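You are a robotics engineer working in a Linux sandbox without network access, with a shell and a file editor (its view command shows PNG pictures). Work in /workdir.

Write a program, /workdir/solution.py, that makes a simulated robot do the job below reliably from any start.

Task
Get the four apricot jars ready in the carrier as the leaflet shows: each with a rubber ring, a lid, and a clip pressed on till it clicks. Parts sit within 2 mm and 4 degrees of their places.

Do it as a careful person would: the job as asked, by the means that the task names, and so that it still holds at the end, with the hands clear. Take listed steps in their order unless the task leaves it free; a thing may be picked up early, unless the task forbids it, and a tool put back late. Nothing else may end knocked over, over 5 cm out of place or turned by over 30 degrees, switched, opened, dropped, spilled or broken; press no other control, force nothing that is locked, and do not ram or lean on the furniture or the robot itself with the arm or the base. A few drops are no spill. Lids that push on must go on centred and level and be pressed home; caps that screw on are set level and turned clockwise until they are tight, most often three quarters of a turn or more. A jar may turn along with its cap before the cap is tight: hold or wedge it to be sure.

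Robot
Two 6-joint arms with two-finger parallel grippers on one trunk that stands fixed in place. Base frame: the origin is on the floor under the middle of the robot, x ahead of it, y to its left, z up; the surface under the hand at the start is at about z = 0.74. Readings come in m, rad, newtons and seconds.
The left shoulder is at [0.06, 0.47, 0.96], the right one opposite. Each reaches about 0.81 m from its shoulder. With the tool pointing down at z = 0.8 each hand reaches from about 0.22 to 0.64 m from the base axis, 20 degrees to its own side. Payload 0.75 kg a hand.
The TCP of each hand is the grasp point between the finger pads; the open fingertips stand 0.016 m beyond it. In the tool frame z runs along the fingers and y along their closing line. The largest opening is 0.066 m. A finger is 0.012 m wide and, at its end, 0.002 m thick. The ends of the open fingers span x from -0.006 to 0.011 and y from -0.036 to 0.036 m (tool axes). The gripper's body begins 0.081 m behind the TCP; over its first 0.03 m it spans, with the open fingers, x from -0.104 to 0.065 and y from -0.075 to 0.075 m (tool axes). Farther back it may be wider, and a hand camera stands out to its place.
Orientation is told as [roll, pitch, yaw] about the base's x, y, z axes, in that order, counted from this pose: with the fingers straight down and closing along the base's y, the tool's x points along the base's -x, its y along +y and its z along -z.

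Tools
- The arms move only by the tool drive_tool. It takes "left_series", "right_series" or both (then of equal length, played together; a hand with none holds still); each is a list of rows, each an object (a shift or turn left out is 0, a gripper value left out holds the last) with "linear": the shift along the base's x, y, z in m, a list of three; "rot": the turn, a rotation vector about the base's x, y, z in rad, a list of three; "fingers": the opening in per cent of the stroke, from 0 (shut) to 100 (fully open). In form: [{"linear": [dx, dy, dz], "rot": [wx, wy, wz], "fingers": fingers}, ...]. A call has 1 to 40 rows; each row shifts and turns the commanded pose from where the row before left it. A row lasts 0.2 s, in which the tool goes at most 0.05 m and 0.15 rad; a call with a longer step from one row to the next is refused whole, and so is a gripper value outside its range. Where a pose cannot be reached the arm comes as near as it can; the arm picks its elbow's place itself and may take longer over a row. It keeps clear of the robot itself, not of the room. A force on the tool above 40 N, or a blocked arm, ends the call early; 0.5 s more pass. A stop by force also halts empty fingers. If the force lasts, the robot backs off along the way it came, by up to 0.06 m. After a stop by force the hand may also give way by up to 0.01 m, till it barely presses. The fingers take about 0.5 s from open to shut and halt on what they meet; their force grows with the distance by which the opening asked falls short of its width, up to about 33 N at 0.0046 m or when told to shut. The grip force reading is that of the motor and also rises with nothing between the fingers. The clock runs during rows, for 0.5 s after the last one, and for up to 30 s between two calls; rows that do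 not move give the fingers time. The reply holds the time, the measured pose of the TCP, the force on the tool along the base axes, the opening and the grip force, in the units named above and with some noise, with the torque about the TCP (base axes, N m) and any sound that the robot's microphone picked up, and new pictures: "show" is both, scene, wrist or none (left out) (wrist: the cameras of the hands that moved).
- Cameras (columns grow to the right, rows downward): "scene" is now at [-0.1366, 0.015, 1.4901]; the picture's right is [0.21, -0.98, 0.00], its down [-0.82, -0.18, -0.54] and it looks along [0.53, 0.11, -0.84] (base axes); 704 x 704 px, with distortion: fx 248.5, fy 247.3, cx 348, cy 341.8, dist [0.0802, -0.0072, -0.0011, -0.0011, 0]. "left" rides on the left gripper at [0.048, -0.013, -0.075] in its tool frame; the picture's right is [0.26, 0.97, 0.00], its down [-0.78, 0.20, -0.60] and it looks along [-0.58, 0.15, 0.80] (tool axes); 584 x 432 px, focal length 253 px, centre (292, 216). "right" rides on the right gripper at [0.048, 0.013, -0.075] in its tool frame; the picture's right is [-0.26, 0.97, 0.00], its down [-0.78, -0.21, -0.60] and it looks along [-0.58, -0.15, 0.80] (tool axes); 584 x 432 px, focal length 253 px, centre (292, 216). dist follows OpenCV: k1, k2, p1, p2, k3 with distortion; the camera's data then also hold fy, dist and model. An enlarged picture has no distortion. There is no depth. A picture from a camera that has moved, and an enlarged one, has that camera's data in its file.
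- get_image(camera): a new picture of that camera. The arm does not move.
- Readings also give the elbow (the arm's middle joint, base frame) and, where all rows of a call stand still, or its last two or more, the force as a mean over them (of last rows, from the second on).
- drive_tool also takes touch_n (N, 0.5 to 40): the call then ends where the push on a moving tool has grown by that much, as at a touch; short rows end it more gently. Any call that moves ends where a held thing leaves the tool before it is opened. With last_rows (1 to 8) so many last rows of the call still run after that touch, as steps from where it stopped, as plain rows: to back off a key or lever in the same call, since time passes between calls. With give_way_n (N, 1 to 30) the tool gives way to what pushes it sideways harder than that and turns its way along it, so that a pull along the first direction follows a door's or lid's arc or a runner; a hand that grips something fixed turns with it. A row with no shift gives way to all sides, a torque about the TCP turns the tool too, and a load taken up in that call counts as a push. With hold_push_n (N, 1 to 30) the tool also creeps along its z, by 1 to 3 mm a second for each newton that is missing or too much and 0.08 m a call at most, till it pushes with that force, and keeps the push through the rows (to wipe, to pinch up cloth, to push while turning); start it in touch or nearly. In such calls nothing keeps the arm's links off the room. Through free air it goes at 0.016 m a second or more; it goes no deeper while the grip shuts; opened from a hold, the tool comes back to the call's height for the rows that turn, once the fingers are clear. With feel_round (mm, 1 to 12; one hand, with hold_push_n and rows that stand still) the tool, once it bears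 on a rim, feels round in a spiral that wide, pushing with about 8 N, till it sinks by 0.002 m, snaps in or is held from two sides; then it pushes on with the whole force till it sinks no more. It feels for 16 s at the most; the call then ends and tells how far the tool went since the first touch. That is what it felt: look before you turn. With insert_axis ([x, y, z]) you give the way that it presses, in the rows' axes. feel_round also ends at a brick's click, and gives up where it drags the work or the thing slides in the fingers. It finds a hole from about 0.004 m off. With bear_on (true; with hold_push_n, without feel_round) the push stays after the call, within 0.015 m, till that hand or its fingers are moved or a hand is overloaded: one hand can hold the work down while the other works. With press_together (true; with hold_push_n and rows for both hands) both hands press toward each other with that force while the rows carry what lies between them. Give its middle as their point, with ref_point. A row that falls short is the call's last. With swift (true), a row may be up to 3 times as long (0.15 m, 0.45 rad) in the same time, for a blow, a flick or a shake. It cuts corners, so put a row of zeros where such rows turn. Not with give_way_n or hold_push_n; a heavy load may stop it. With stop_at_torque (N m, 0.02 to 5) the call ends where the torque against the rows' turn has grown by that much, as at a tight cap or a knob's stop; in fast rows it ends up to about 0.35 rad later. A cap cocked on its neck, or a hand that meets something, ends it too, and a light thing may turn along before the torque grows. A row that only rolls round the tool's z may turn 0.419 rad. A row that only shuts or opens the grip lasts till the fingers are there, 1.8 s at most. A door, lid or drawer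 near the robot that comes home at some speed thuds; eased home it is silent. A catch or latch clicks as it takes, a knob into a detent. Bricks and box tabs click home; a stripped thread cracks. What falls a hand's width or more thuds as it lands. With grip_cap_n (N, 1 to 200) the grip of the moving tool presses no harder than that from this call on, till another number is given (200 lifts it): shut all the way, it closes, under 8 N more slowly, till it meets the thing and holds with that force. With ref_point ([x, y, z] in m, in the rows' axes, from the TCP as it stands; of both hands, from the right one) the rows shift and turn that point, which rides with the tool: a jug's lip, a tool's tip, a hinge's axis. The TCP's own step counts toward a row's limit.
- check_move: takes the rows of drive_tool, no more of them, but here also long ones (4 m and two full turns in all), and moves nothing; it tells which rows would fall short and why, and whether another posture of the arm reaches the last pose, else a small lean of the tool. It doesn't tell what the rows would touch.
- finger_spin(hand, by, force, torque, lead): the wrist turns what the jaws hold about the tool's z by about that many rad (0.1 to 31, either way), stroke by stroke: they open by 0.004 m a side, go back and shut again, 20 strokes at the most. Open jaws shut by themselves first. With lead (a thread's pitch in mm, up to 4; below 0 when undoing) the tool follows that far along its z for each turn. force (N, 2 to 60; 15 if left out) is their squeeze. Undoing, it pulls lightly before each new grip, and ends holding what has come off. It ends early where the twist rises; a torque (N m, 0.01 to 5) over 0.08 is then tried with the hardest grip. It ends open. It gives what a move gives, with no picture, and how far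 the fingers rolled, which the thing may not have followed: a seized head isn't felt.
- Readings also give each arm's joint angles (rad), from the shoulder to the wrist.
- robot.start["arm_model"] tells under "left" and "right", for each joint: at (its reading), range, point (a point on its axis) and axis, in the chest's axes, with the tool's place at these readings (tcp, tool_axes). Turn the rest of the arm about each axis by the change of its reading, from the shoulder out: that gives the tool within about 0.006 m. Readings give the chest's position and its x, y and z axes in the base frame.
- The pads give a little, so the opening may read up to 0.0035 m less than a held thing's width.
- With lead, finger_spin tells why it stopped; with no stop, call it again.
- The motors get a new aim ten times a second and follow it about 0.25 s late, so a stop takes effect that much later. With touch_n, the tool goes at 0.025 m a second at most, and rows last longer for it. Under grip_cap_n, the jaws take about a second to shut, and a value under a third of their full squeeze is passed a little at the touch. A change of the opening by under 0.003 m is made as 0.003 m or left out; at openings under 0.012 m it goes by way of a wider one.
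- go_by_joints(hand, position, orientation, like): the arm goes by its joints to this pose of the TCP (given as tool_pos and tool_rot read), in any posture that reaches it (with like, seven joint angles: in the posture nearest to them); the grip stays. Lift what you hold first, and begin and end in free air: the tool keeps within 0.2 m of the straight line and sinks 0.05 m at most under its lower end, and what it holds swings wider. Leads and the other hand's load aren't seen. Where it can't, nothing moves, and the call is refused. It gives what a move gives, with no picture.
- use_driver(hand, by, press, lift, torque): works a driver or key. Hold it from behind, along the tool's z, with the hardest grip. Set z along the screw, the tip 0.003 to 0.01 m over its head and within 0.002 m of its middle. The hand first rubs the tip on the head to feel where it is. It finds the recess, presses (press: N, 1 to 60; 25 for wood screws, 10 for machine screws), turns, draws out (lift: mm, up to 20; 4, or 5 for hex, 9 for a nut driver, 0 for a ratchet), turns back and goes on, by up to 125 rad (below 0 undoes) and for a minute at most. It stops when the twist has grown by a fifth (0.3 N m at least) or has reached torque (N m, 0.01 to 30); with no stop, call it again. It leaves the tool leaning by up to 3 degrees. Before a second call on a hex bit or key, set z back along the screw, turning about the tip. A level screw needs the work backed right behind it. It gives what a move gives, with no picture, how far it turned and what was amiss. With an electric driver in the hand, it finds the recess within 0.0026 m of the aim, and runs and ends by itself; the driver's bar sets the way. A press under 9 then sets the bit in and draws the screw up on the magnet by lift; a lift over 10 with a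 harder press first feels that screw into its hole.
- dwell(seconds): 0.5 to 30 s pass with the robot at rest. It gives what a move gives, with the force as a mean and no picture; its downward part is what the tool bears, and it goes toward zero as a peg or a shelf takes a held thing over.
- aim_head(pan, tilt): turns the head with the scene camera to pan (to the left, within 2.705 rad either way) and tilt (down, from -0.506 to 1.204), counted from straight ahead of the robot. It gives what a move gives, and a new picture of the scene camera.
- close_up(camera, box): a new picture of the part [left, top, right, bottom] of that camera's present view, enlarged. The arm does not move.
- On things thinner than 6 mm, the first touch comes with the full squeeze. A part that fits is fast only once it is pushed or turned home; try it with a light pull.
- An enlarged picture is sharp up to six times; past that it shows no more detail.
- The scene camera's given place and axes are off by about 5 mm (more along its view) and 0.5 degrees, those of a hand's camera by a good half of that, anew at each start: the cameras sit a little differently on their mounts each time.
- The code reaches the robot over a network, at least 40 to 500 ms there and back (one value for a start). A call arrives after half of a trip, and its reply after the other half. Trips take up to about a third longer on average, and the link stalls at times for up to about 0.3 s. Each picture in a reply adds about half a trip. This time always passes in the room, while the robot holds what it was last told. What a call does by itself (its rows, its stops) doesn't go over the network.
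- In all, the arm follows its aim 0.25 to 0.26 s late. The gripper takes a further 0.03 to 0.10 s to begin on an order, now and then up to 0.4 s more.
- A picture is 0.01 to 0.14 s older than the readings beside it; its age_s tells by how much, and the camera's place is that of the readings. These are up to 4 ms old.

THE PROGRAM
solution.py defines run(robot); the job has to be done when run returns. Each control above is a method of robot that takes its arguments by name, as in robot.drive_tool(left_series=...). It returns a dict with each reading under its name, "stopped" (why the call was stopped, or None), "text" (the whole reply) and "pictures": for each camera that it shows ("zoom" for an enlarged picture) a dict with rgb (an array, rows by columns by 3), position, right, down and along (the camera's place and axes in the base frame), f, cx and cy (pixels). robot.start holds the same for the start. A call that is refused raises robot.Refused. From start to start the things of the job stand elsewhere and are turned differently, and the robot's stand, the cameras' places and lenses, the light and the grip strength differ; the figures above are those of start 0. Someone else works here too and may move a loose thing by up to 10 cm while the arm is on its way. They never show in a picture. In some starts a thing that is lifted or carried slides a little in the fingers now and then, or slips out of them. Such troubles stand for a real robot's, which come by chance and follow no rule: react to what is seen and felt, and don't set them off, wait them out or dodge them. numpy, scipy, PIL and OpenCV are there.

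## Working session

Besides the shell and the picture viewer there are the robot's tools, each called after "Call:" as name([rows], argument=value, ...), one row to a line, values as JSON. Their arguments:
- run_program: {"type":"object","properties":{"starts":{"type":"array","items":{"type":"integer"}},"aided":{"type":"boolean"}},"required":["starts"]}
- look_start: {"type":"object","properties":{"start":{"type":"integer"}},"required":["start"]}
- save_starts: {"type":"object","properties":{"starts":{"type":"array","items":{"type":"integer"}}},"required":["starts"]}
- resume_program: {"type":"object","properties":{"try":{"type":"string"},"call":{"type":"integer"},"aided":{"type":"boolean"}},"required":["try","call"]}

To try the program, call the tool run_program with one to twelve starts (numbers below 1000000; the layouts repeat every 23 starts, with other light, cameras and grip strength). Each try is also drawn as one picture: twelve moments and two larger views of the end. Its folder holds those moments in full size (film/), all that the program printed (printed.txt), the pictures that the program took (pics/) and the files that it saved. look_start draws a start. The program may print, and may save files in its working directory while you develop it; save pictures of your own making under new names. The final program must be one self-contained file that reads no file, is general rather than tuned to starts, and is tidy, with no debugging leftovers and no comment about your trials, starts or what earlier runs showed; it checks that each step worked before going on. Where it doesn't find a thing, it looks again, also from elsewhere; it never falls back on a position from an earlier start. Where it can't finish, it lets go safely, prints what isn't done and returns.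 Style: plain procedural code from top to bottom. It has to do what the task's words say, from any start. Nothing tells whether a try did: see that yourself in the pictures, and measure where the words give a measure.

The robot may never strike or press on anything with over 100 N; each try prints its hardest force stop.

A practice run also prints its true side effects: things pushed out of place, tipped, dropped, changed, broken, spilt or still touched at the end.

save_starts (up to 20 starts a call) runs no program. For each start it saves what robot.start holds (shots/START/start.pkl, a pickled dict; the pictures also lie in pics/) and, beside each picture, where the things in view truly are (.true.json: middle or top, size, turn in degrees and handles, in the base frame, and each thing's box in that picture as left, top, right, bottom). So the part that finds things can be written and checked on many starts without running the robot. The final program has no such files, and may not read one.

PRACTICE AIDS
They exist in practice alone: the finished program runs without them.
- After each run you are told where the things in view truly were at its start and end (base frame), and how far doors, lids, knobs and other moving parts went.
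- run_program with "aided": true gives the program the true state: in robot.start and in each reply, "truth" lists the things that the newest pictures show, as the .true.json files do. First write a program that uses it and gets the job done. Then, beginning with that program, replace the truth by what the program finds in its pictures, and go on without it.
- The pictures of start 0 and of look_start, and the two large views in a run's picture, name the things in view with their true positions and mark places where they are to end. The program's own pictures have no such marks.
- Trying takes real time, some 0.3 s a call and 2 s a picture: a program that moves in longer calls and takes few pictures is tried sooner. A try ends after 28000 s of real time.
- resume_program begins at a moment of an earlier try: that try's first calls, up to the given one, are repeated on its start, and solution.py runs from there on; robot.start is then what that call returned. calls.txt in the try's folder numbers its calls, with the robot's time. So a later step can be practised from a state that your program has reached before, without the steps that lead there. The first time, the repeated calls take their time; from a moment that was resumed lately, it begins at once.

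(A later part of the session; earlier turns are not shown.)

```bash
cd /workdir; cat src/d_*.py src/e_*.py
```

```text
# ---------------------------------------------------------------- pictures and outlines
#
# An outline is an array with a row for each edge point: place (0:3), direction of the edge (3:6), a
# direction across it (6:9), the mix of colours that grows that way (9: its number in MIXES, negative
# where it falls) and whether the point can be seen (10). A shape gives the outline for an eye's place.

ANY, LIGHTER, WARMER, REDDER, COOLER = range(5)
MIXES = np.array([[0, 0, 0], [1 / 3, 1 / 3, 1 / 3], [0.5, 0, -0.5], [0.5, -0.5, 0], [0, 0.5, 0.5]], np.float32)
DIRECTIONS = 16
UNSEEN_SCORE = 70
CLUTTER = 0.6


def stated_pose(picture):
    pose = shift(*picture["position"])
    pose[:3, :3] = Rotation.from_matrix(np.transpose([picture[k] for k in ("right", "down", "along")])).as_matrix()
    return pose


def new_view(picture, pose):
    rgb = np.asarray(picture["rgb"], np.float32)
    return {"pose": pose, "f": picture["f"], "centre": np.array([picture["cx"], picture["cy"]]),
            "dist": picture.get("dist"), "image": cv2.GaussianBlur(rgb, (0, 0), 0.7), "maps": {},
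            "size": np.array(rgb.shape[1::-1]), "hidden": np.zeros(rgb.shape[:2], np.uint8)}


def project(view, points):
    local = (points - view["pose"][:3, 3]) @ view["pose"][:3, :3]
    flat = local[..., :2] / np.maximum(local[..., 2:], 1e-3)
    if view["dist"] is not None:
        r2 = (flat ** 2).sum(-1, keepdims=True)
        flat = flat * (1 + view["dist"][0] * r2 + view["dist"][1] * r2 ** 2)
    return view["f"] * flat + view["centre"]


def point_at(view, pixel, height):
    """The point at a height that a pixel shows."""
    ray = view["pose"][:3, :3] @ np.r_[(pixel - view["centre"]) / view["f"], 1]
    return view["pose"][:3, 3] + ray * (height - view["pose"][2, 3]) / min(ray[2], -0.05)


def pixels_per_metre(view, point):
    return view["f"] / max(0.02, (point - view["pose"][:3, 3]) @ view["pose"][:3, 2])


def sample(image, pixels, smooth=cv2.INTER_LINEAR):
    """The image at a two-dimensional array of pixel places."""
    return cv2.remap(image, (pixels - 0.5).astype(np.float32), None, smooth, borderMode=cv2.BORDER_REPLICATE)


def hiding(view, bodies, margin=0.001):
    """The view with what some convex bodies cover marked as hidden."""
    hidden = view["hidden"].copy()
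    for points in bodies:
        hull = cv2.convexHull(np.clip(project(view, points), -9000, 9000).astype(np.int32))
        cv2.fillConvexPoly(hidden, hull, 1)
        cv2.polylines(hidden, [hull], True, 1, 1 + int(2 * margin * pixels_per_metre(view, points.mean(0))))
    return dict(view, hidden=hidden)


def edge_rows(points, along, across, mix, seen=True):
    rows = np.empty((len(points), 11))
    rows[:, :3], rows[:, 3:6], rows[:, 6:9], rows[:, 9], rows[:, 10] = points, along, across, mix, seen
    return rows


def line_edge(start, end, across, mix, step, seen=True):
    start, end = np.array(start), np.array(end)
    count = max(2, round(np.linalg.norm(end - start) / step))
    points = start + (np.arange(count)[:, None] + 0.5) / count * (end - start)
    return edge_rows(points, unit(end - start), across, mix, seen)


def spokes(count):
    angle = np.arange(count) * 2 * np.pi / count
    return np.c_[np.cos(angle), np.sin(angle), np.zeros(count)]


def circle_edge(radius, height, mix, seen=True):
    """A circle about the z axis; the mix grows outward."""
    out = spokes(40)
    return edge_rows(radius * out + np.multiply.outer(height, Z), out[:, [1, 0, 2]] * [-1, 1, 0], out, mix, seen)


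def facing(eye, radius):
    """Which points of such a circle lie on the eye's side of its cylinder."""
    return spokes(40) @ eye > radius


def flank_edges(eye, radius, low, high, mix):
    """The two straight sides of a cylinder about the z axis; the mix grows outward."""
    toward, spread = np.arctan2(eye[1], eye[0]), np.arccos(radius / max(radius, np.hypot(*eye[:2])))
    outs = [np.array([np.cos(angle), np.sin(angle), 0]) for angle in (toward - spread, toward + spread)]
    return [line_edge(radius * out + low * Z, radius * out + high * Z, out, mix, 0.003, spread > 0) for out in outs]


def box_edges(centre, half, eye, mix):
    """The silhouette of a box; the mix grows outward."""
    edges, axes = [], np.eye(3)
    for k, a, b in zip(*grid(range(3), (-1, 1), (-1, 1))):
        i, j = (k + 1) % 3, (k + 2) % 3
        middle = centre + a * half[i] * axes[i] + b * half[j] * axes[j]
        reach = (half[k] - 0.002) * axes[k]
        if ((eye - middle)[i] * a > 0) != ((eye - middle)[j] * b > 0):
            edges.append(line_edge(middle - reach, middle + reach, a * axes[i] + b * axes[j], mix, 0.005))
    return edges


def outline_in(view, shape, pose, most=10000):
    """A shape's outline in its own frame, as the view sees it at a pose."""
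    outline = shape((inv(pose) @ view["pose"])[:3, 3])
    outline = outline[outline[:, 10] > 0]
    return outline[np.linspace(0, len(outline) - 1, min(most, len(outline))).astype(int)]


def trace(view, outline, pose):
    """Pixel places of an outline at a pose, and the pixel directions in which its mixes grow."""
    local = inv(view["pose"]) @ pose
    points = carry(local, outline[:, :3])
    flat = points[..., :2] / np.maximum(points[..., 2:], 1e-3)
    along, across = [way[..., :2] - flat * way[..., 2:]
                     for k in (3, 6) for way in [outline[:, k:k + 3] @ np.swapaxes(local[..., :3, :3], -1, -2)]]
    sense = (along[..., 0] * across[..., 1] > along[..., 1] * across[..., 0]) == (outline[:, 9] >= 0)
    return view["f"] * flat + view["centre"], np.arctan2(along[..., 1], along[..., 0]) + np.pi * (sense - 0.5)


def match_edges(view, outline, pose, reach):
    """For each outline point that the view shows, the best picture edge within reach (pixels) across it.

    Gives the rows that have one, their pixel normals, how far the edges lie along these, and how many rows show.
    """
    at, angle = trace(view, outline, pose)
    pixel = np.clip(at, 0, view["size"] - 1).astype(int)
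    index = np.flatnonzero(((at > 3) & (at < view["size"] - 3)).all(1) & (view["hidden"][pixel[:, 1], pixel[:, 0]] == 0))
    normal, offsets = np.c_[np.cos(angle), np.sin(angle)][index], np.arange(-reach - 1, reach + 1.01, 0.5)
    if not len(index):
        return index, normal, np.zeros(0), 0
    line = at[index, None] + offsets[:, None] * normal[:, None]
    side = 1.2 * normal[:, None, ::-1] * [-1, 1]
    profile = sum(sample(view["image"], line + k * side, cv2.INTER_CUBIC) for k in (-1, 0, 1)) / 3
    slope = (profile[:, 2:] - profile[:, :-2]) / (profile.mean(1, keepdims=True) + 10)
    mix = np.abs(outline[index, 9:10]).astype(int)
    strength = np.where(mix == ANY, 0.8 * np.sqrt((slope ** 2).mean(2)), (slope * MIXES[mix]).sum(2))
    before, middle, after = strength[:, :-2], strength[:, 1:-1], strength[:, 2:]
    peak = (middle >= before) & (middle > after) & (middle > 0.02)
    score = np.sqrt(np.abs(middle)) * peak * np.exp(-0.5 * (offsets[2:-2] / reach) ** 2)
    best = np.arange(len(index)), score.argmax(1)
    fine = 0.25 * (before - after)[best] / np.minimum((before - 2 * middle + after)[best], -1e-9)
    good = score[best] > 0
    return index[good], normal[good], (offsets[2:-2][best[1]] + fine)[good], len(index)


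def fit_pose(views, shape, pose, spread, reaches, prior=None):
    """Fits a shape's pose to the edges in the views.

    `spread` is how far the pose may be from `prior` (shift and turn, along the outer axes). Gives the
    pose, its information matrix, and the share and the number of edge points that lie on an edge.
    """
    prior = pose if prior is None else prior
    hold = np.diag(1 / np.square(spread))
    for reach in reaches:
        misses, slopes, shown = [], [], 0
        for view in views:
            outline = outline_in(view, shape, pose)
            index, normal, offset, count = match_edges(view, outline, pose, reach)
            points, shown = carry(pose, outline[index, :3]), shown + count
            moves = project(view, points + 1e-5 * np.eye(3)[:, None]) - project(view, points)
            pull = (moves * normal).sum(2).T / 1e-5
            misses.append(-offset)
            slopes.append(np.c_[pull, np.cross(points - pose[:3, 3], pull)])
        miss, slope, step = np.concatenate(misses), np.vstack(slopes), np.zeros(6)
        for width in np.maximum(0.7, 0.7 * reach * 0.8 ** np.arange(6)):
            weight = 2 / (1 + ((miss + slope @ step) / width) ** 2) ** 2
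            information = slope.T @ (weight[:, None] * slope)
            step = -np.linalg.solve(information + hold, slope.T @ (weight * miss) + hold @ gap(prior, pose))
        pose = nudged(pose, step)
    hits = int((np.abs(miss + slope @ step) < 0.9).sum())
    return pose, information, hits / max(shown, 1), hits


def edge_maps(view, mixes, cell):
    """How clear an edge lies near each cell of pixels (0 to 255), for each mix and direction."""
    key = (cell, *mixes)
    if key not in view["maps"]:
        soft = cv2.GaussianBlur(np.log(view["image"] + 10), (0, 0), 0.6)
        maps = []
        for mix in mixes:
            size = angle = 0
            for plane in (cv2.split(soft) if mix == ANY else [soft @ (MIXES[mix] * 1.5)]):
                slope, way = cv2.cartToPolar(*[cv2.Sobel(plane, cv2.CV_32F, *d, scale=1 / 8) for d in ((1, 0), (0, 1))])
                size, angle = np.maximum(size, slope), np.where(slope > size, way, angle)
            strength = np.clip((size - 0.01) * (255 / 0.04), 0, 255).astype(np.uint8)
            period = DIRECTIONS // 2 if mix == ANY else DIRECTIONS
            sector = (angle * (DIRECTIONS / 2 / np.pi)).astype(np.uint8) % period
            near = [cv2.dilate(strength * (sector == k), np.ones((cell * 2 - 1,) * 2, np.uint8))
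                    [cell // 2::cell, cell // 2::cell].copy() for k in range(period)]
            clutter = CLUTTER * np.mean(near, 0) * (mix == ANY)
            maps += [cv2.subtract(np.maximum(near[k % period], near[(k - 1) % period]), clutter.astype(np.uint8))
                     for k in range(DIRECTIONS)]
        view["maps"][key] = np.array(maps)
    return view["maps"][key]


def mixes_of(outline):
    return np.unique(np.abs(outline[:, 9])).astype(int)


def map_places(view, outline, poses, mixes, cell):
    """Where an outline's points fall in the edge maps: layer, row and column."""
    at, angle = trace(view, outline, poses)
    column, row = np.moveaxis(np.floor(at / cell).astype(int), -1, 0)
    sector = np.rint(angle * (DIRECTIONS / 2 / np.pi)).astype(int) % DIRECTIONS
    return DIRECTIONS * np.searchsorted(mixes, np.abs(outline[:, 9])) + sector, row, column


def score_poses(view, outline, poses, cell):
    """How well an outline lies on the picture's edges (0 to 1) at each of many poses."""
    mixes, scores = mixes_of(outline), []
    maps, hidden = edge_maps(view, mixes, cell), view["hidden"][cell // 2::cell, cell // 2::cell]
    for part in np.array_split(poses, 1 + len(poses) * len(outline) // 30000):
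        layer, row, column = map_places(view, outline, part, mixes, cell)
        inside = row.clip(0, maps.shape[1] - 1), column.clip(0, maps.shape[2] - 1)
        seen = (inside[0] == row) & (inside[1] == column) & (hidden[inside] == 0)
        scores.append(np.where(seen, maps[layer, *inside], UNSEEN_SCORE).mean(1) / 255)
    return np.concatenate(scores)


def search_pose(view, shape, pose, pivot, spread, cells, count=500, most=70):
    """The pose nearby that suits the picture best, by ever finer clouds of trial poses that turn about a pivot."""
    outline, chance = outline_in(view, shape, pose, most), np.random.default_rng(0)
    best = np.zeros((1, 6))
    for cell in cells:
        steps = best[chance.integers(len(best), size=count)] + chance.normal(size=(count, 6)) * spread * cell / cells[0]
        steps[:len(best)] = best
        poses = shift(*(pivot + steps[:, :3]).T)
        poses[:, :3, :3] = Rotation.from_rotvec(steps[:, 3:]).as_matrix()
        poses = poses @ shift(*-pivot) @ pose
        order = np.argsort(-score_poses(view, outline, poses, cell), kind="stable")
        best = steps[order[:12]]
    return poses[order[0]]


def zoom_box(view, points):
    """The part of a view, of the view's own shape, that just holds some points."""
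    pixels = project(view, points)
    half = view["size"] / 2 * np.clip((np.ptp(pixels, axis=0) / view["size"]).max(), 1 / 6, 1)
    middle = np.clip((pixels.min(0) + pixels.max(0)) / 2, half, view["size"] - half)
    return np.clip(np.r_[middle - half, middle + half], 0, np.tile(view["size"], 2)).tolist()


def around(point, radius):
    return point + radius * np.vstack([np.eye(3), -np.eye(3)])


def scene_view(s, points):
    """An enlarged picture from the scene camera that holds some points."""
    picture = command(s, "close_up", camera="scene", box=zoom_box(s["scene"], points))["pictures"]["zoom"]
    return new_view(picture, s["scene"]["pose"])


def stitched_view(s, points):
    """A row of enlarged pictures from the scene camera that holds some points, joined into one view."""
    pixels = np.clip(project(s["scene"], points), 1, s["scene"]["size"] - 1)
    (left, top), (width, side) = pixels.min(0), np.ptp(pixels, axis=0)
    pictures = [command(s, "close_up", camera="scene", box=[float(v) for v in (x, top, x + side, top + side)])["pictures"]["zoom"]
                for x in np.linspace(left, left + width - side, int(width / (0.97 * side)) + 1)]
    f = pictures[0]["f"]
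    firsts, lasts = [np.array([(k * np.array(p["rgb"].shape[1::-1]) - [p["cx"], p["cy"]]) * f / p["f"] for p in pictures])
                     for k in (0, 1)]
    low, high = np.array([firsts[0, 0], firsts[:, 1].max()]) + 2, np.array([lasts[-1, 0], lasts[:, 1].min()]) - 2
    canvas = np.zeros((*(high - low)[::-1].astype(int), 3), np.uint8)
    for picture, first in zip(pictures, firsts):
        scale = f / picture["f"]
        cv2.warpAffine(np.asarray(picture["rgb"], np.uint8), np.c_[scale * np.eye(2), first - low + (scale - 1) / 2],
                       canvas.shape[1::-1], canvas, cv2.INTER_CUBIC, cv2.BORDER_TRANSPARENT)
    return new_view({"rgb": canvas, "f": f, "cx": -low[0], "cy": -low[1]}, s["scene"]["pose"])


def hand_view(s, arm, points=None):
    """A picture from a hand's camera, enlarged to hold some points if they are given."""
    hand = arm["hand"]
    if points is None:
        picture = command(s, "get_image", camera=hand)["pictures"][hand]
    else:
        box = zoom_box(dict(arm["lens"], pose=tool_now(arm) @ mount(arm)), points)
        picture = command(s, "close_up", camera=hand, box=box)["pictures"]["zoom"]
    arm["q"] = solve_joints(hand, stated_pose(picture) @ inv(arm["mount"]))
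    view = dict(new_view(picture, tool_now(arm) @ mount(arm)), q=arm["q"], tool=tool_now(arm))
    return hiding(view, [carry(view["tool"], finger) for finger in finger_corners(arm["opening"])])

# ---------------------------------------------------------------- the shapes of things
#
# Each thing has a shape, for finding it in pictures, and a body: points all over it, for keeping clear of it.

CELL = 0.0015


def box_body(centre, half, step=CELL):
    """Points on the top of a box."""
    return centre + np.stack(grid(*[np.linspace(-h, h, int(2 * h / step) + 2) for h in half[:2]], [half[2]]), 1)


def round_body(profile):
    """Points on the surface that a profile of radii and heights sweeps out about the z axis."""
    rows = [np.linspace(a, b, int(np.hypot(*np.subtract(a, b)) / CELL) + 2) for a, b in zip(profile, profile[1:])]
    return np.vstack([radius * spokes(int(7 * radius / CELL) + 1) + height * Z for radius, height in np.vstack(rows)])


# The board's frame has its origin on the mat, under the middle of the carrier.
TABLE = -0.0092
MAT_NEAR, MAT_FAR, MAT_SIDE, MAT_BORDER = -0.1068, 0.1363, 0.3717, 0.007
CARRIER_HALF, POCKET_FLOOR = 0.108, 0.008
POCKETS = [np.array([x, y, POCKET_FLOOR]) for x in (0.045, -0.045) for y in (-0.045, 0.045)]
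POCKET_INNER, POCKET_OUTER, POCKET_DEPTH = 0.0321, 0.0351, 0.0215
BLOCK_HALF = np.array([0.0083, 0.0193, 0.0114])
BLOCKS = [np.array([x, y, BLOCK_HALF[2]]) for x, y in ((-0.085, 0.16), (-0.085, 0.235), (-0.085, 0.31), (-0.06, -0.165))]
RAIL_HALF = np.array([0.0295, 0.0038, 0.0046])
RAILS = [np.array([x, y + side, RAIL_HALF[2]])
         for x in (0.033, 0.105) for y in (-0.165, -0.24) for side in (-0.016, 0.016)]


def pocket_shape(eye):
    return np.vstack([circle_edge(POCKET_INNER, POCKET_DEPTH, LIGHTER), circle_edge(POCKET_OUTER, POCKET_DEPTH, -LIGHTER)])


def board_shape(eye):
    corners = [(MAT_NEAR, -MAT_SIDE, 0), (MAT_NEAR, MAT_SIDE, 0), (MAT_FAR, MAT_SIDE, 0), (MAT_FAR, -MAT_SIDE, 0)]
    edges = [line_edge(a, b, out, WARMER, 0.007)
             for a, b, out in zip(corners, corners[1:] + corners[:1], (-X, Y, X, -Y))]
    edges += [pocket_shape(eye) + np.r_[pocket, np.zeros(8)] for pocket in POCKETS]
    for centres, half in ((BLOCKS, BLOCK_HALF), (RAILS, RAIL_HALF)):
        for centre in centres:
            edges += box_edges(centre, half, eye, COOLER)
    return np.vstack(edges)


def board_body():
    wall = round_body([(POCKET_INNER + CELL, POCKET_DEPTH), (POCKET_OUTER, POCKET_DEPTH)])
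    return np.vstack([box_body((MAT_NEAR + MAT_FAR) / 2 * X, [(MAT_FAR - MAT_NEAR) / 2 + MAT_BORDER, MAT_SIDE + MAT_BORDER, 0]),
                      box_body(0, [CARRIER_HALF, CARRIER_HALF, POCKET_FLOOR]), *[wall + pocket for pocket in POCKETS],
                      *[box_body(block, BLOCK_HALF) for block in BLOCKS], *[box_body(rail, RAIL_HALF) for rail in RAILS]])


# The leaflet's frame has its origin in the middle of its lower edge, with z along the card.
LEAFLET_HALF_WIDTH, LEAFLET_HEIGHT, LEAFLET_LEAN = 0.211, 0.302, 30 * DEG
LEAFLET_CORNERS = np.array([[0, y * LEAFLET_HALF_WIDTH, z * LEAFLET_HEIGHT] for y, z in ((1, 0), (-1, 0), (-1, 1), (1, 1))])


def leaflet_shape(eye):
    return np.vstack([line_edge(LEAFLET_CORNERS[k - 1], LEAFLET_CORNERS[k], out, mix, 0.012)
                      for k, (out, mix) in enumerate(((Y, WARMER), (-Z, ANY), (-Y, WARMER), (Z, WARMER)))])


def leaflet_body():
    return box_body(LEAFLET_HEIGHT / 2 * X, [LEAFLET_HEIGHT / 2, LEAFLET_HALF_WIDTH, 0])[:, ::-1]


# A jar's and a lid's frames lie in the middle of their feet, a ring's in its centre. A clip's frame
# lies in the valley of its back, with x along its length.
JAR_RADIUS, JAR_HEIGHT, FRUIT_RADIUS, FRUIT_BOTTOM, FRUIT_TOP = 0.029, 0.098, 0.027, 0.0042, 0.072
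FLANGE_RADIUS, FLANGE_TOP, LIP_RADIUS, MOUTH_RADIUS = 0.0274, 0.088, 0.021, 0.0188
RING_INNER, RING_OUTER, RING_HALF = 0.0225, 0.0275, 0.0016
LID_RADIUS, LID_FOLD, LID_BRIM, LID_HEIGHT = 0.025, 0.0261, 0.0275, 0.0106
CLIP_HALF_WIDTH, CLIP_HALF_THICKNESS = 0.0061, 0.0004
CLIP_SIDE = np.array([[6.1, 0, 0], [11, 0, 8.4], [22.1, 0, 7.9], [30, 0, 2], [30, 0, -20.3], [26.8, 0, -21.8]]) / 1000
CLIP_LINE = np.vstack([CLIP_SIDE[::-1] * [-1, 1, 1], CLIP_SIDE])


def jar_shape(eye):
    above, below, near = eye[2] > JAR_HEIGHT, eye[2] < 0, facing(eye, JAR_RADIUS)
    return np.vstack([*flank_edges(eye, FRUIT_RADIUS, 0.008, 0.066, -WARMER), *flank_edges(eye, JAR_RADIUS, 0.008, 0.068, ANY),
                      circle_edge(FRUIT_RADIUS, FRUIT_BOTTOM, -WARMER, near != below),
                      circle_edge(FRUIT_RADIUS, FRUIT_BOTTOM, LIGHTER, near & below),
                      circle_edge(FRUIT_RADIUS, FRUIT_TOP, -WARMER, near != (eye[2] > FRUIT_TOP)),
                      circle_edge(FLANGE_RADIUS, FLANGE_TOP, ANY, near | above),
                      circle_edge(LIP_RADIUS, JAR_HEIGHT, ANY, near | above), circle_edge(MOUTH_RADIUS, JAR_HEIGHT, ANY, above)])


def ring_shape(eye):
    top = RING_HALF * np.sign(eye[2])
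    return np.vstack([circle_edge(RING_OUTER, np.where(facing(eye, RING_OUTER), -top, top), -REDDER),
                      circle_edge(RING_INNER, np.where(facing(eye, RING_INNER), top, -top), REDDER)])


def lid_shape(eye):
    above, near = eye[2] > LID_HEIGHT / 2, facing(eye, LID_RADIUS)
    return np.vstack([circle_edge(LID_RADIUS, LID_HEIGHT, ANY, near | above), circle_edge(LID_FOLD, 0.0014, ANY, near & above),
                      circle_edge(LID_BRIM, 0.0, ANY, near | ~above)])


def clip_edges():
    """The edges of the clip's strip: both corners of both its rims, and the folds across it."""
    outs = np.cross(Y, unit(np.diff(CLIP_LINE, axis=0)))
    rims = [line_edge(start + offset, end + offset, out, ANY, 0.004)
            for side in (-1, 1) for face in (-1, 1) for start, end, out in zip(CLIP_LINE, CLIP_LINE[1:], outs)
            for offset in [side * CLIP_HALF_WIDTH * Y + face * CLIP_HALF_THICKNESS * out]]
    folds = [line_edge(point - CLIP_HALF_WIDTH * Y, point + CLIP_HALF_WIDTH * Y, X + Z, ANY, 0.004) for point in CLIP_LINE]
    return np.vstack(rims + folds)


CLIP_EDGES = clip_edges()


def clip_shape(eye):
    """The strip's edges, but for those whose line of sight passes through the strip."""
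    points, rays = CLIP_EDGES[:, None, :3], eye - CLIP_EDGES[:, None, :3]
    starts, spans = CLIP_LINE[:-1] - points, np.diff(CLIP_LINE, axis=0)
    crossing, on_ray, on_span = [a[..., 2] * b[..., 0] - a[..., 0] * b[..., 2] + 1e-12
                                 for a, b in ((rays, spans), (starts, spans), (starts, rays))]
    through = ((on_ray / crossing > 1e-4) & (np.abs(on_span / crossing - 0.5) < 0.5)
               & (np.abs(points[..., 1] + on_ray / crossing * rays[..., 1]) < CLIP_HALF_WIDTH))
    return np.c_[CLIP_EDGES[:, :10], ~through.any(1)]


def clip_body():
    line = np.vstack([np.linspace(a, b, int(np.linalg.norm(b - a) / CELL) + 2) for a, b in zip(CLIP_LINE, CLIP_LINE[1:])])
    return np.vstack([line + y * Y for y in np.linspace(-CLIP_HALF_WIDTH, CLIP_HALF_WIDTH, 9)])


def turns(count, whole=2 * np.pi):
    return spin(2, np.arange(count) * whole / count)


ON_SIDE, UPSIDE_DOWN = spin(0, np.pi / 2), spin(0, np.pi)

# For each kind of part: its shape, body and centre, the ways in which it may lie about, its width in
# the fingers and its weight in newtons.
KINDS = {
    "jar": {"shape": jar_shape, "centre": 0.049 * Z, "size": 0.06, "width": 0.058, "least merit": 0.53, "weight": 2.8,
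            "body": round_body([(0, 0), (JAR_RADIUS, 0), (JAR_RADIUS, 0.074), (FLANGE_RADIUS, FLANGE_TOP),
                                (LIP_RADIUS, FLANGE_TOP), (LIP_RADIUS, JAR_HEIGHT), (0, JAR_HEIGHT)]),
            "lies": [turns(1), turns(40) @ ON_SIDE]},
    "ring": {"shape": ring_shape, "centre": 0 * Z, "size": 0.033, "width": 0.005, "least merit": 0.6, "weight": 0.0,
             "body": round_body([(RING_INNER, RING_HALF), (RING_OUTER, RING_HALF), (RING_OUTER, -RING_HALF),
                                 (RING_INNER, -RING_HALF)]),
             "lies": [turns(1), turns(8) @ spin(0, 12 * DEG), turns(12) @ spin(0, 25 * DEG)]},
    "lid": {"shape": lid_shape, "centre": 0.005 * Z, "size": 0.033, "width": 0.053, "least merit": 0.66, "weight": 0.0,
            "body": round_body([(0, 0), (LID_BRIM, 0), (LID_RADIUS, LID_HEIGHT), (0, LID_HEIGHT)]),
            "lies": [turns(1), turns(8) @ spin(0, 11 * DEG), turns(12) @ spin(0, 20 * DEG), turns(1) @ UPSIDE_DOWN]},
    "clip": {"shape": clip_shape, "centre": -0.007 * Z, "size": 0.037, "width": 0.061, "least merit": 0.55, "weight": 0.0, "body": clip_body(),
             "lies": [*[turns(36) @ spin(0, lean * DEG) for lean in (90, 72, 112)],
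                      turns(18, np.pi), turns(18, np.pi) @ UPSIDE_DOWN]},
}

# Sections of a finger in the tool's frame: z, the span in x, and the span in y counted from the pad.
FINGER = np.array([[15.5, -1.5, 9, 0, 2], [0, -6, 11, 0.5, 6], [-20, -13, 12.5, 3, 15], [-40, -22, 16, 5, 24],
                   [-55, -27, 28, 6, 27], [-75, -20, 20, 7, 27]]) / 1000


def finger_corners(opening):
    return [np.array([[x, side * (opening / 2 + y), z] for z, *spans in FINGER for x in spans[:2] for y in spans[2:]])
            for side in (-1, 1)]


def prism(corners, half_width):
    """Points on the sides of a prism along y, from its corners in x and z (all in millimetres)."""
    rim = np.vstack([np.linspace(a, b, int(np.hypot(*np.subtract(a, b)) / 14) + 1, endpoint=False)
                     for a, b in zip(corners, corners[1:] + corners[:1])])
    return np.array([[x, y, z] for x, z in rim for y in np.linspace(-half_width, half_width, half_width // 8 + 1)]) / 1000


# The gripper's rail, its motor with the wrist, its bracket and its camera, each with some room to spare.
GRIPPER = np.vstack([prism([(-25, -70), (23, -70), (23, -106), (-25, -106)], 79),
                     prism([(-40, -83), (33, -83), (37, -130), (48, -200), (0, -250), (-48, -200), (-40, -130)], 36),
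                     prism([(-40, -104), (-61, -104), (-97, -84), (-115, -115), (-68, -137)], 30),
                     prism([(35, -61), (65, -61), (69, -93), (35, -97)], 30)])


def hand_body(opening):
    heights = np.r_[0.0155:-0.01:-0.004, -0.016:-0.075:-0.009]
    spans = np.transpose([np.interp(-heights, -FINGER[:, 0], FINGER[:, k]) for k in range(1, 5)])
    return np.vstack([[[x, side * (opening / 2 + y), z] for z, span in zip(heights, spans) for side in (-1, 1)
                       for x in np.linspace(*span[:2], 4) for y in span[2:]], GRIPPER])
```

```bash
cd /workdir; cat src/f_*.py src/g_*.py
```

```text
# ---------------------------------------------------------------- the relief: how high things stand over the table

RELIEF_CORNER, RELIEF_SIZE = np.array([0.1, -0.8]), np.array([600, 1070])
MARGINS = (0.0015, 0.0045, 0.012)


def cells_of(points):
    cells = ((points[..., :2] - RELIEF_CORNER) / CELL).astype(np.int32).clip(0, RELIEF_SIZE - 1)
    return cells[..., 0], cells[..., 1]


def heaped(heights, bodies):
    heights = heights.copy()
    for points in bodies:
        np.maximum.at(heights, cells_of(points), points[:, 2].astype(np.float32))
    return heights


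def body_of(thing):
    return carry(thing["pose"], KINDS[thing["kind"]]["body"])


def centre_of(thing):
    return carry(thing["pose"], KINDS[thing["kind"]]["centre"])[0]


def relief_of(s, without=None):
    """The heights of all but one thing, widened by each of the margins."""
    heights = heaped(s["ground"], [body_of(thing) for thing in s["things"] if thing is not without])
    discs = [cv2.getStructuringElement(cv2.MORPH_ELLIPSE, (2 * round(margin / CELL) + 1,) * 2) for margin in MARGINS]
    return np.stack([cv2.dilate(heights, disc) for disc in discs], -1)


def clearance(relief, poses, points):
    """How far a body stays above the relief at each pose, for each of the margins."""
    parts = np.array_split(poses, 1 + len(poses) * len(points) // 100000)
    return np.vstack([(world[..., 2:] - relief[cells_of(world)]).min(1) for world in (carry(part, points) for part in parts)])


def rested(s, thing, eye):
    """The thing's pose, slid along the line of sight until it rests on the ground."""
    way = unit(centre_of(thing) - eye)
    poses = shift(*np.outer(way, np.arange(-0.04, 0.0401, 0.001))) @ thing["pose"]
    free = clearance(s["ground"][..., None], poses, KINDS[thing["kind"]]["body"][::5])[:, 0] > -0.001
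    return poses[np.flatnonzero(free)[-1]] if free.any() and not free[-1] else thing["pose"]


# ---------------------------------------------------------------- finding the board and what stands around it

TABLE_GUESS = 0.74
SURVEYED = np.array([[x, y, z] for x, z in ((-0.29, 0), (0.30, 0.06)) for y in (-0.52, 0.60)])


def plan_view(view, height):
    """A view laid flat at a height: the logarithms of red, green and blue, and the place of each relief cell."""
    places = np.stack(grid(*[low + (np.arange(0, size, 2) + 1) * CELL for low, size in zip(RELIEF_CORNER, RELIEF_SIZE)],
                           [height]), -1).reshape(*RELIEF_SIZE // 2, 3)
    return *cv2.split(np.log(sample(view["image"], project(view, places)) + 5)), places


def turn_head(s, point):
    way = point - s["scene"]["pose"][:3, 3]
    picture = command(s, "aim_head", pan=float(np.arctan2(way[1], way[0])),
                      tilt=float(np.arctan2(-way[2], np.hypot(*way[:2]))))["pictures"]["scene"]
    s["scene"] = new_view(picture, stated_pose(picture))


def carrier_guess(s):
    """The middle of the dark green patch of the carrier's size that lies within the arms' reach."""
    red, green, blue, places = plan_view(s["scene"], TABLE_GUESS + 0.02)
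    greenness = cv2.blur(np.clip(green - 0.75 * red - 0.25 * blue, 0, 0.4), (60, 60))
    greenness *= (np.abs(places[..., :2] - [0.52, 0]) < [0.28, 0.5]).all(-1)
    return places[np.unravel_index(greenness.argmax(), greenness.shape)] * [1, 1, 0] + (TABLE_GUESS - TABLE) * Z


def search_level(view, shape, pose, steps, cell):
    """The best of a grid of level shifts and turns of a pose."""
    x, y, yaw = grid(*[np.arange(-count, count + 1) * step for step, count in steps])
    poses = shift(*(pose[:3, 3] + np.c_[x, y, 0 * x]).T) @ spin(2, yaw) @ shift(*-pose[:3, 3]) @ pose
    return poses[score_poses(view, outline_in(view, shape, pose, 200), poses, cell).argmax()]


def find_board(s):
    """Finds the board, and corrects the scene camera so that the board lies level in it."""
    for aim in ([0.55, 0, TABLE_GUESS], [0.55, 0.25, TABLE_GUESS], [0.55, -0.25, TABLE_GUESS]):
        turn_head(s, np.array(aim))
        board = shift(*carrier_guess(s))
        wide = scene_view(s, around(board[:3, 3], 0.44))
        board = search_level(wide, board_shape, board, [(0.007, 7), (0.007, 7), (2 * DEG, 8)], 4)
        board = search_level(wide, board_shape, board, [(0.002, 5), (0.002, 5), (0.5 * DEG, 5)], 2)
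        spread = [0.01] * 3 + [0.02] * 3
        board = fit_pose([wide], board_shape, board, spread, (5, 4, 3, 2))[0]
        board, _, share, _ = fit_pose([stitched_view(s, carry(board, SURVEYED))], board_shape, board, spread, (4, 3, 2, 1.5, 1.5))
        if share > 0.4:
            s["board"] = shift(*board[:3, 3]) @ spin(2, np.arctan2(board[1, 0], board[0, 0]))
            s["scene"]["pose"] = wide["pose"] = s["board"] @ inv(board) @ s["scene"]["pose"]
            s["leaflet"], s["cloth"] = find_leaflet(s, wide), find_cloth(s)
            lay_ground(s)
            return True
    return False


def find_leaflet(s, view):
    """The leaflet that leans behind the board."""
    pose = s["board"] @ shift(MAT_FAR + 0.04, 0, TABLE) @ spin(1, LEAFLET_LEAN)
    pose = search_level(view, leaflet_shape, pose, [(0.006, 6), (0.006, 25), (2 * DEG, 3)], 3)
    return fit_pose([view], leaflet_shape, pose, [0.01, 0.01, 0.0005, 0.002, 0.02, 0.05], (4, 3, 2, 1.5))[0]


def find_cloth(s):
    """Points on a heap over each large red patch on the table."""
    table = s["board"][2, 3] + TABLE
    red, green, blue, places = plan_view(s["scene"], table)
    patch = ((red - green) - (green - blue) > 0.35).astype(np.uint8)
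    patch = cv2.morphologyEx(cv2.morphologyEx(patch, cv2.MORPH_OPEN, np.ones((7, 7))), cv2.MORPH_CLOSE, np.ones((5, 5)))
    places[..., 2] += np.minimum(0.008 + 2.5 * CELL * cv2.distanceTransform(patch, cv2.DIST_L2, 3), 0.08)
    return places[patch > 0]


def lay_ground(s):
    table = np.full(RELIEF_SIZE, s["board"][2, 3] + TABLE, np.float32)
    s["ground"] = heaped(table, [carry(s["board"], board_body()), carry(s["leaflet"], leaflet_body()), s["cloth"]])


# ---------------------------------------------------------------- finding the parts

def sweep(view, kind, height, region, cell):
    """Slides a kind of part, in all the ways it may lie, over a region of a view; gives the likely poses."""
    model, found = KINDS[kind], []
    mixes, side = mixes_of(model["shape"](Z)), max(8, round(0.09 * view["f"] / cell))
    pad = side + round(0.07 * pixels_per_metre(view, region.mean(0)) / cell)
    maps = np.where(view["hidden"][cell // 2::cell, cell // 2::cell], UNSEEN_SCORE, edge_maps(view, mixes, cell))
    busy = maps.max(0) > 1.5 * UNSEEN_SCORE
    maps = np.pad(maps, ((0, 0), (pad, pad), (pad, pad)), constant_values=UNSEEN_SCORE)
    windows = np.lib.stride_tricks.sliding_window_view(maps, (side, side), (1, 2))
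    corners = np.clip(project(view, region), 0, view["size"]) / cell
    tiles = zip(*grid(*[range(int(low), int(high), side) for low, high in zip(corners.min(0), corners.max(0))]))
    tiles = [np.array([x, y]) for x, y in tiles
             if busy[max(0, y - side // 4):y + side * 5 // 4, max(0, x - side // 4):x + side * 5 // 4].sum() > 0.7 * side]
    for lies in model["lies"]:
        lies = lies @ shift(*-model["centre"])
        lift = height - carry(lies[0], model["body"])[:, 2].min()
        for tile in tiles:
            scores = []
            for pose in shift(*point_at(view, (tile + side // 2 + 0.5) * cell, lift)) @ lies:
                layer, *places = map_places(view, outline_in(view, model["shape"], pose, 60), pose, mixes, cell)
                row, column = [np.clip(at + pad - side // 2, 0, size - 1) for at, size in zip(places, windows.shape[1:])]
                scores.append(windows[layer, row, column].sum(0, np.float32) / (255 * len(layer)))
            best, which = np.max(scores, 0), np.argmax(scores, 0)
            found += [(best[row, column], shift(*point_at(view, (tile + [column, row] + 0.5) * cell, lift)) @ lies[which[row, column]])
                      for row, column in np.argwhere((best >= cv2.dilate(best, np.ones((7, 7)))) & (best > 0.36))]
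    return [pose for _, pose in sorted(found, key=lambda item: -item[0])]


def merit(view, kind, pose):
    """How clearly a view shows a part at a pose (0 to 1)."""
    outline = outline_in(view, KINDS[kind]["shape"], pose)
    _, _, offsets, shown = match_edges(view, outline, pose, 1.5)
    share = ((np.abs(offsets) < 0.9).sum() + UNSEEN_SCORE / 255 * (len(outline) - shown)) / len(outline)
    return (share + score_poses(view, outline, pose[None], 1)[0]) / 2


def refined(view, kind, pose, slack=1.0):
    """The pose nearby that suits the view best. A round part keeps its turn about its own axis."""
    model = KINDS[kind]
    pivot = carry(pose, model["centre"])[0]
    cell = max(2, round(0.0015 * slack * pixels_per_metre(view, pivot)))
    spread = slack * np.array([0.002] * 3 + [0.08] * 3)
    found = search_pose(view, model["shape"], pose, pivot, spread, sorted({cell, (cell + 1) // 2, 2, 1})[::-1])
    found = fit_pose([view], model["shape"], found, 2 * spread, (2, 1.5, 1.5))[0]
    turn = inv(found) @ pose
    return found if kind == "clip" else found @ spin(2, np.arctan2(turn[1, 0] - turn[0, 1], turn[0, 0] + turn[1, 1]))


def new_thing(kind, pose):
    return {"kind": kind, "pose": pose, "pocket": None, "failed": np.zeros((len(HANDS), len(GRIPS[kind]), len(SPINS[kind])))}


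def overlap(thing, other):
    return np.hypot(*(centre_of(thing) - centre_of(other))[:2]) < (0.02 if thing["kind"] == "clip" else 0.045)


def surveyed(s, point):
    place = carry(inv(s["board"]), point)[0, :2]
    return (place > SURVEYED[0, :2]).all() and (place < SURVEYED[-1, :2] - [0, 0.035]).all()


def of_kind(s, kind):
    return [thing for thing in s["things"] if thing["kind"] == kind]


def discover(s, view, kind, region, cell):
    """Adds the missing parts of a kind that a view shows, the clearest first."""
    shape, eye = KINDS[kind]["shape"], view["pose"][:3, 3]
    guesses = [{"kind": kind, "pose": pose} for pose in sweep(view, kind, s["board"][2, 3], region, cell)]
    guesses, tried = [guess for guess in guesses if surveyed(s, centre_of(guess))][:600], []
    while len(of_kind(s, kind)) < len(POCKETS):
        rest = hiding(view, [body_of(thing)[::9] for thing in of_kind(s, kind)])
        guesses.sort(key=lambda guess: -score_poses(rest, outline_in(view, shape, guess["pose"], 60), guess["pose"][None], cell)[0])
        tried += [new_thing(kind, refined(view, kind, guess["pose"])) for guess in guesses[:16]]
        taken = of_kind(s, kind) + [mirage for mirage in s["mirages"] if mirage["kind"] == kind]
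        guesses, tried = guesses[16:], [thing for thing in tried if not any(overlap(thing, other) for other in taken)]
        merits = [merit(screened(s, view, thing), kind, thing["pose"]) for thing in tried]
        if max(merits, default=0) < KINDS[kind]["least merit"]:
            break
        thing = tried.pop(np.argmax(merits))
        thing["pose"] = rested(s, thing, eye)
        s["things"].append(thing)
        note("found", kind, where(s, thing), round(max(merits), 2), quiet=not s.get("ready"))


def screened(s, view, subject=None):
    """The view with the jars that stand before a subject (or before the board) marked as hidden."""
    eye, axis = view["pose"][:3, 3], view["pose"][:3, 2]
    reach = np.inf if subject is None else np.linalg.norm(centre_of(subject) - eye)
    return hiding(view, [body_of(jar)[::9] for jar in of_kind(s, "jar") if jar is not subject
                         and np.linalg.norm(centre_of(jar) - eye) < reach and (centre_of(jar) - eye) @ axis > 0.06
                         and not (subject and np.hypot(*(centre_of(jar) - centre_of(subject))[:2]) < 0.02)])


def follow_board(s, view):
    """Takes it into account if the board has been pushed aside."""
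    spread = [0.01, 0.01, 1e-5, 1e-5, 1e-5, 0.03]
    board, _, share, _ = fit_pose([view], board_shape, s["board"], spread, (3, 2, 1.5))
    if share < 0.4:
        board = search_level(view, board_shape, s["board"], [(0.005, 22), (0.005, 22), (2 * DEG, 6)], 5)
        board, _, share, _ = fit_pose([view], board_shape, board, spread, (8, 6, 4, 3, 2, 1.5))
    if share > 0.4 and np.linalg.norm(gap(s["board"], board) * [1, 1, 1, 0.1, 0.1, 0.1]) > 0.0008:
        note("board moved", gap(s["board"], board))
        for thing in s["things"]:
            thing["pose"] = board @ inv(s["board"]) @ thing["pose"]
        s["board"] = board
        lay_ground(s)


def free_spots(s, view):
    """Places on the table before the board where the view shows nothing, those between the arms first."""
    edges = edge_maps(view, [ANY], 2).max(0)
    spots = [np.array([s["board"][0, 3] - x, y, s["board"][2, 3] + TABLE]) for x in (0.18, 0.215) for y in np.arange(-0.28, 0.29, 0.07)]
    patch = np.multiply.outer(np.arange(0, 0.051, 0.002), spokes(100)).reshape(-1, 3)
    return sorted([spot for spot in spots if (sample(edges, project(view, spot + patch)[None] / 2) > 100).mean() < 0.005],
                  key=lambda spot: abs(spot[1]))


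def survey(s):
    """Brings the list of things up to date with the scene camera."""
    view = stitched_view(s, carry(s["board"], SURVEYED))
    follow_board(s, screened(s, view))
    s["spots"] = free_spots(s, view)
    carrier = [0.066 * spokes(16) + pocket for pocket in POCKETS] + [0.037 * spokes(16) + pocket + POCKET_DEPTH * Z for pocket in POCKETS]
    view = hiding(view, [carry(s["leaflet"], LEAFLET_CORNERS), carry(s["board"], np.vstack(carrier))], 0.004)
    view = hiding(view, [s["cloth"] * [1, 1, 0] + (s["board"][2, 3] + TABLE) * Z] * (len(s["cloth"]) > 0), 0.008)
    view = hiding(view, [body_of(thing)[::9] for thing in s["things"] if thing["pocket"] is not None])
    for kind, model in KINDS.items():
        for thing in of_kind(s, kind):
            pose = fit_pose([view], model["shape"], thing["pose"], [0.002] * 3 + [0.05] * 3, (4, 3, 2, 1.5))[0]
            open_view = screened(s, view, thing)
            covered = sample(open_view["hidden"], project(view, body_of(thing)[None, ::9]), cv2.INTER_NEAREST).mean()
            if thing["pocket"] is None and covered < 0.5 and merit(open_view, kind, pose) < model["least merit"]:
                note("gone", kind, where(s, thing), merit(open_view, kind, pose))
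                forget(s, thing)
        if len(of_kind(s, kind)) < len(POCKETS):
            discover(s, view, kind, carry(s["board"], SURVEYED), 2)
        view = hiding(view, [body_of(thing)[::9] for thing in of_kind(s, kind)])


def forget(s, thing):
    s["things"] = [other for other in s["things"] if other is not thing]


# ---------------------------------------------------------------- getting about

def swept_body(arm, opening=None):
    """Points on the hand and on what it holds, in the tool's frame."""
    body = hand_body(arm["opening"] if opening is None else opening)
    if arm["load"] is None:
        return body
    held = KINDS[arm["load"]["kind"]]["body"]
    return np.vstack([body, carry(arm["hold"], held[::1 + len(held) // 250])])


def in_the_clear(arm, relief, tools, body):
    return clearance(relief, tools, body)[:, -1] > 0.008 + arm["doubt"]


def raised(arm, q, height, pull):
    """The joints for a tool pose that lies higher, and nearer to the shoulder by a share of that."""
    tool = tool_at(arm, q)
    toward = unit((SHOULDER[arm["hand"]] - tool[:3, 3]) * [1, 1, 0])
    return np.clip(joints_for(arm, shift(*height * (Z + pull * toward)) @ tool), JOINT_LOW - 0.02, JOINT_HIGH + 0.02)


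def travel(s, arm, goal, opening=None):
    """Goes to a posture on the lowest clear way: up, across and down."""
    if arm["lost"]:
        regain_aim(s, arm)
    relief, body = relief_of(s, arm["load"]), swept_body(arm, opening)

    def clear(start, end):
        tools = tool_at(arm, np.linspace(start, end, int(np.abs(end - start).max() / 0.025) + 2))
        floors = np.minimum(*clearance(relief, tools[[0, -1]], body)[:, -1]) - 0.002
        return (clearance(relief, tools, body)[:, -1] > min(floors, 0.008 + arm["doubt"])).all()

    def rungs(q):
        higher = [(height, raised(arm, q, height, pull)) for height in (0.03, 0.06, 0.1, 0.15, 0.21) for pull in (0.4, 0)]
        return [(0, q)] + [(height, up) for height, up in higher if clear(q, up) and in_the_clear(arm, relief, tool_at(arm, up[None]), body)]

    ways = [(a + b, up, down) for ups in [rungs(arm["q"])] for b, down in rungs(goal) for a, up in ups]
    for _, up, down in sorted(ways, key=lambda way: way[0]):
        if clear(up, down):
            corners = [q for q, end in ((up, arm["q"]), (down, goal)) if q is not end]
            return move(s, arm, [q for q in corners for _ in range(2)] + [goal], fingers=opening)
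    raise Mishap("no clear way for the %s arm" % arm["hand"])


def way_out(tool):
    """The direction along the pads that is nearest to straight up."""
    return unit(Z - tool[2, 1] * tool[:3, 1])


def lifted(tool, height):
    return shift(*np.multiply.outer(way_out(tool), height)) @ tool


def clear_above(s, arm, tool, opening=None):
    """The lowest pose over a tool pose from which the arm can travel."""
    tools = lifted(tool, np.arange(0, 0.2, 0.008))
    return tools[in_the_clear(arm, relief_of(s, arm["load"]), tools, swept_body(arm, opening)).argmax()]


def approach(s, arm, tool, opening=None):
    travel(s, arm, joints_for(arm, clear_above(s, arm, tool, opening)), opening)
    glide(s, arm, tool)


def withdraw(s, arm):
    glide(s, arm, clear_above(s, arm, tool_now(arm)))


def park_joints(hand):
    side = np.sign(SHOULDER[hand][1])
    return solve_joints(hand, leaning([0.26, 0.53 * side, 1.08], 0.3 * side, 0.15))


def park(s, arm):
    if np.abs(arm["q"] - park_joints(arm["hand"])).max() > 0.1:
        travel(s, arm, park_joints(arm["hand"]))


def posture_costs(q):
    """Infinite where a joint is out of range, and high where the arm is stretched or the wrist is awkward."""
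    strain = np.maximum(0, [8 * (q[..., 1] - 1.08), 2 * (0.9 - q[..., 2]), np.abs(q[..., 3]) - 1.2, 2 * (0.6 - q[..., 4]), np.abs(q[..., 5]) - 2.4])
    return np.where(joint_room(q) > 0, (strain ** 2).sum(0), np.inf)


def looking_postures(s, arm, points, distances, spare):
    """Postures in the clear from which the hand's camera sees one of some points, above its fingers.

    Gives their joints, and the direction of sight for each.
    """
    which, swing, tilt, roll, distance = grid(range(len(points)), np.arange(-75, 76, 25) * DEG, np.arange(-15, 76, 15) * DEG,
                                              np.arange(0, 360, 30) * DEG, distances)
    targets = points[which]
    tools = leaning(targets.T, bearing(arm["hand"], targets.T) + swing, tilt, roll)
    gaze = (tools @ arm["mount"])[:, :3, :3] @ unit(np.array([0, -0.4, 1]))
    tools[:, :3, 3] -= gaze * distance[:, None] + tools[:, :3, :3] @ arm["mount"][:3, 3]
    q = joints_for(arm, tools)
    good = np.flatnonzero((joint_room(q) > 0.05) & (gaze[:, 2] < -0.55) & (np.abs(q[:, 3]) < 1.8))
    good = good[clearance(relief_of(s), tools[good], hand_body(STROKE))[:, -1] > spare + arm["doubt"]]
    return q[good], gaze[good]


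# ---------------------------------------------------------------- calibrating the arms

def sight_board(s, view, board, reaches):
    """The board's pose in the frame of a hand's camera, with its weights; None if unclear."""
    spread = np.array([0.01] * 3 + [0.1] * 3)
    board, information, share, hits = fit_pose([view], board_shape, board, spread, reaches, s["board"])
    if share < 0.35 or hits < 80:
        return None
    covariance = 3 * np.linalg.inv(information + np.diag(spread ** -2))
    weights = np.linalg.cholesky(np.linalg.inv(covariance + np.diag([0.0002 ** 2] * 3 + [0.0005 ** 2] * 3))).T
    return {"q": view["q"], "board": inv(view["pose"]) @ board, "weights": weights}


def fit_errors(s, arm, sightings):
    """Fits the arm's errors to its sightings of the board; gives each sighting's misfit."""
    q = np.array([sighting["q"] for sighting in sightings])

    def misfits(errors):
        cameras = tool_at(arm, q, errors) @ mount(arm, errors)
        return np.concatenate([sighting["weights"] @ gap(s["board"], camera @ sighting["board"])
                               for sighting, camera in zip(sightings, cameras)])

    for width in (30, 10, 4, 2, 2):
        miss, slope = jacobian(misfits, arm["errors"])
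        sizes = np.sqrt((miss.reshape(-1, 6) ** 2).mean(1))
        weight = np.repeat(1 / (1 + (sizes / max(width, np.median(sizes))) ** 2) ** 2, 6)
        arm["errors"] = arm["errors"] - np.linalg.solve(
            slope.T @ (weight[:, None] * slope) + np.diag(ERROR_SIZES ** -2),
            slope.T @ (weight * miss) + arm["errors"] / ERROR_SIZES ** 2)
    return sizes


def calibrate(s, arm, count):
    """Looks at the board from postures as unlike each other as may be, and fits the arm's errors to what is seen."""
    side = np.sign(SHOULDER[arm["hand"]][1])
    q, gaze = looking_postures(s, arm, carry(s["board"], np.array([[-0.03, side * y, 0] for y in (0, 0.1, 0.2)])), (0.22, 0.28), 0.02)
    q = q[gaze[:, 2] < -0.65]
    scaled, chosen = q * [3, 2, 2, 1.5, 1.5, 0.8], [np.abs(q - np.median(q, axis=0)).sum(1).argmin()]
    while len(chosen) < count:
        chosen.append(np.linalg.norm(scaled[:, None] - scaled[chosen], axis=2).min(1).argmax())
    views, sightings = [], []
    for posture in sorted(q[chosen], key=lambda posture: posture[5]):
        travel(s, arm, posture)
        view = hand_view(s, arm)
        board = search_pose(view, board_shape, s["board"], view["pose"][:3, 3], np.array([0.002] * 3 + [0.055] * 3), (5, 3, 2), 2000, 200)
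        sightings.append(sight_board(s, view, board, (5, 4, 3, 2, 1.5)))
        views.append(dict(view, maps={}))
    for reaches in ((3, 2, 1.5), (1.5, 1.5), None):
        sightings = [sighting for sighting in sightings if sighting]
        if len(sightings) < 5:
            return False
        sizes = fit_errors(s, arm, sightings)
        sightings = reaches and [sight_board(s, screened(s, dict(view, pose=tool_at(arm, view["q"]) @ mount(arm))), s["board"], reaches)
                                 for view in views]
    note("calibrated", arm["hand"], len(sizes), np.round(np.sort(sizes)[[len(sizes) // 2, -2, -1]], 1))
    return (sizes < 3).sum() >= 8
```

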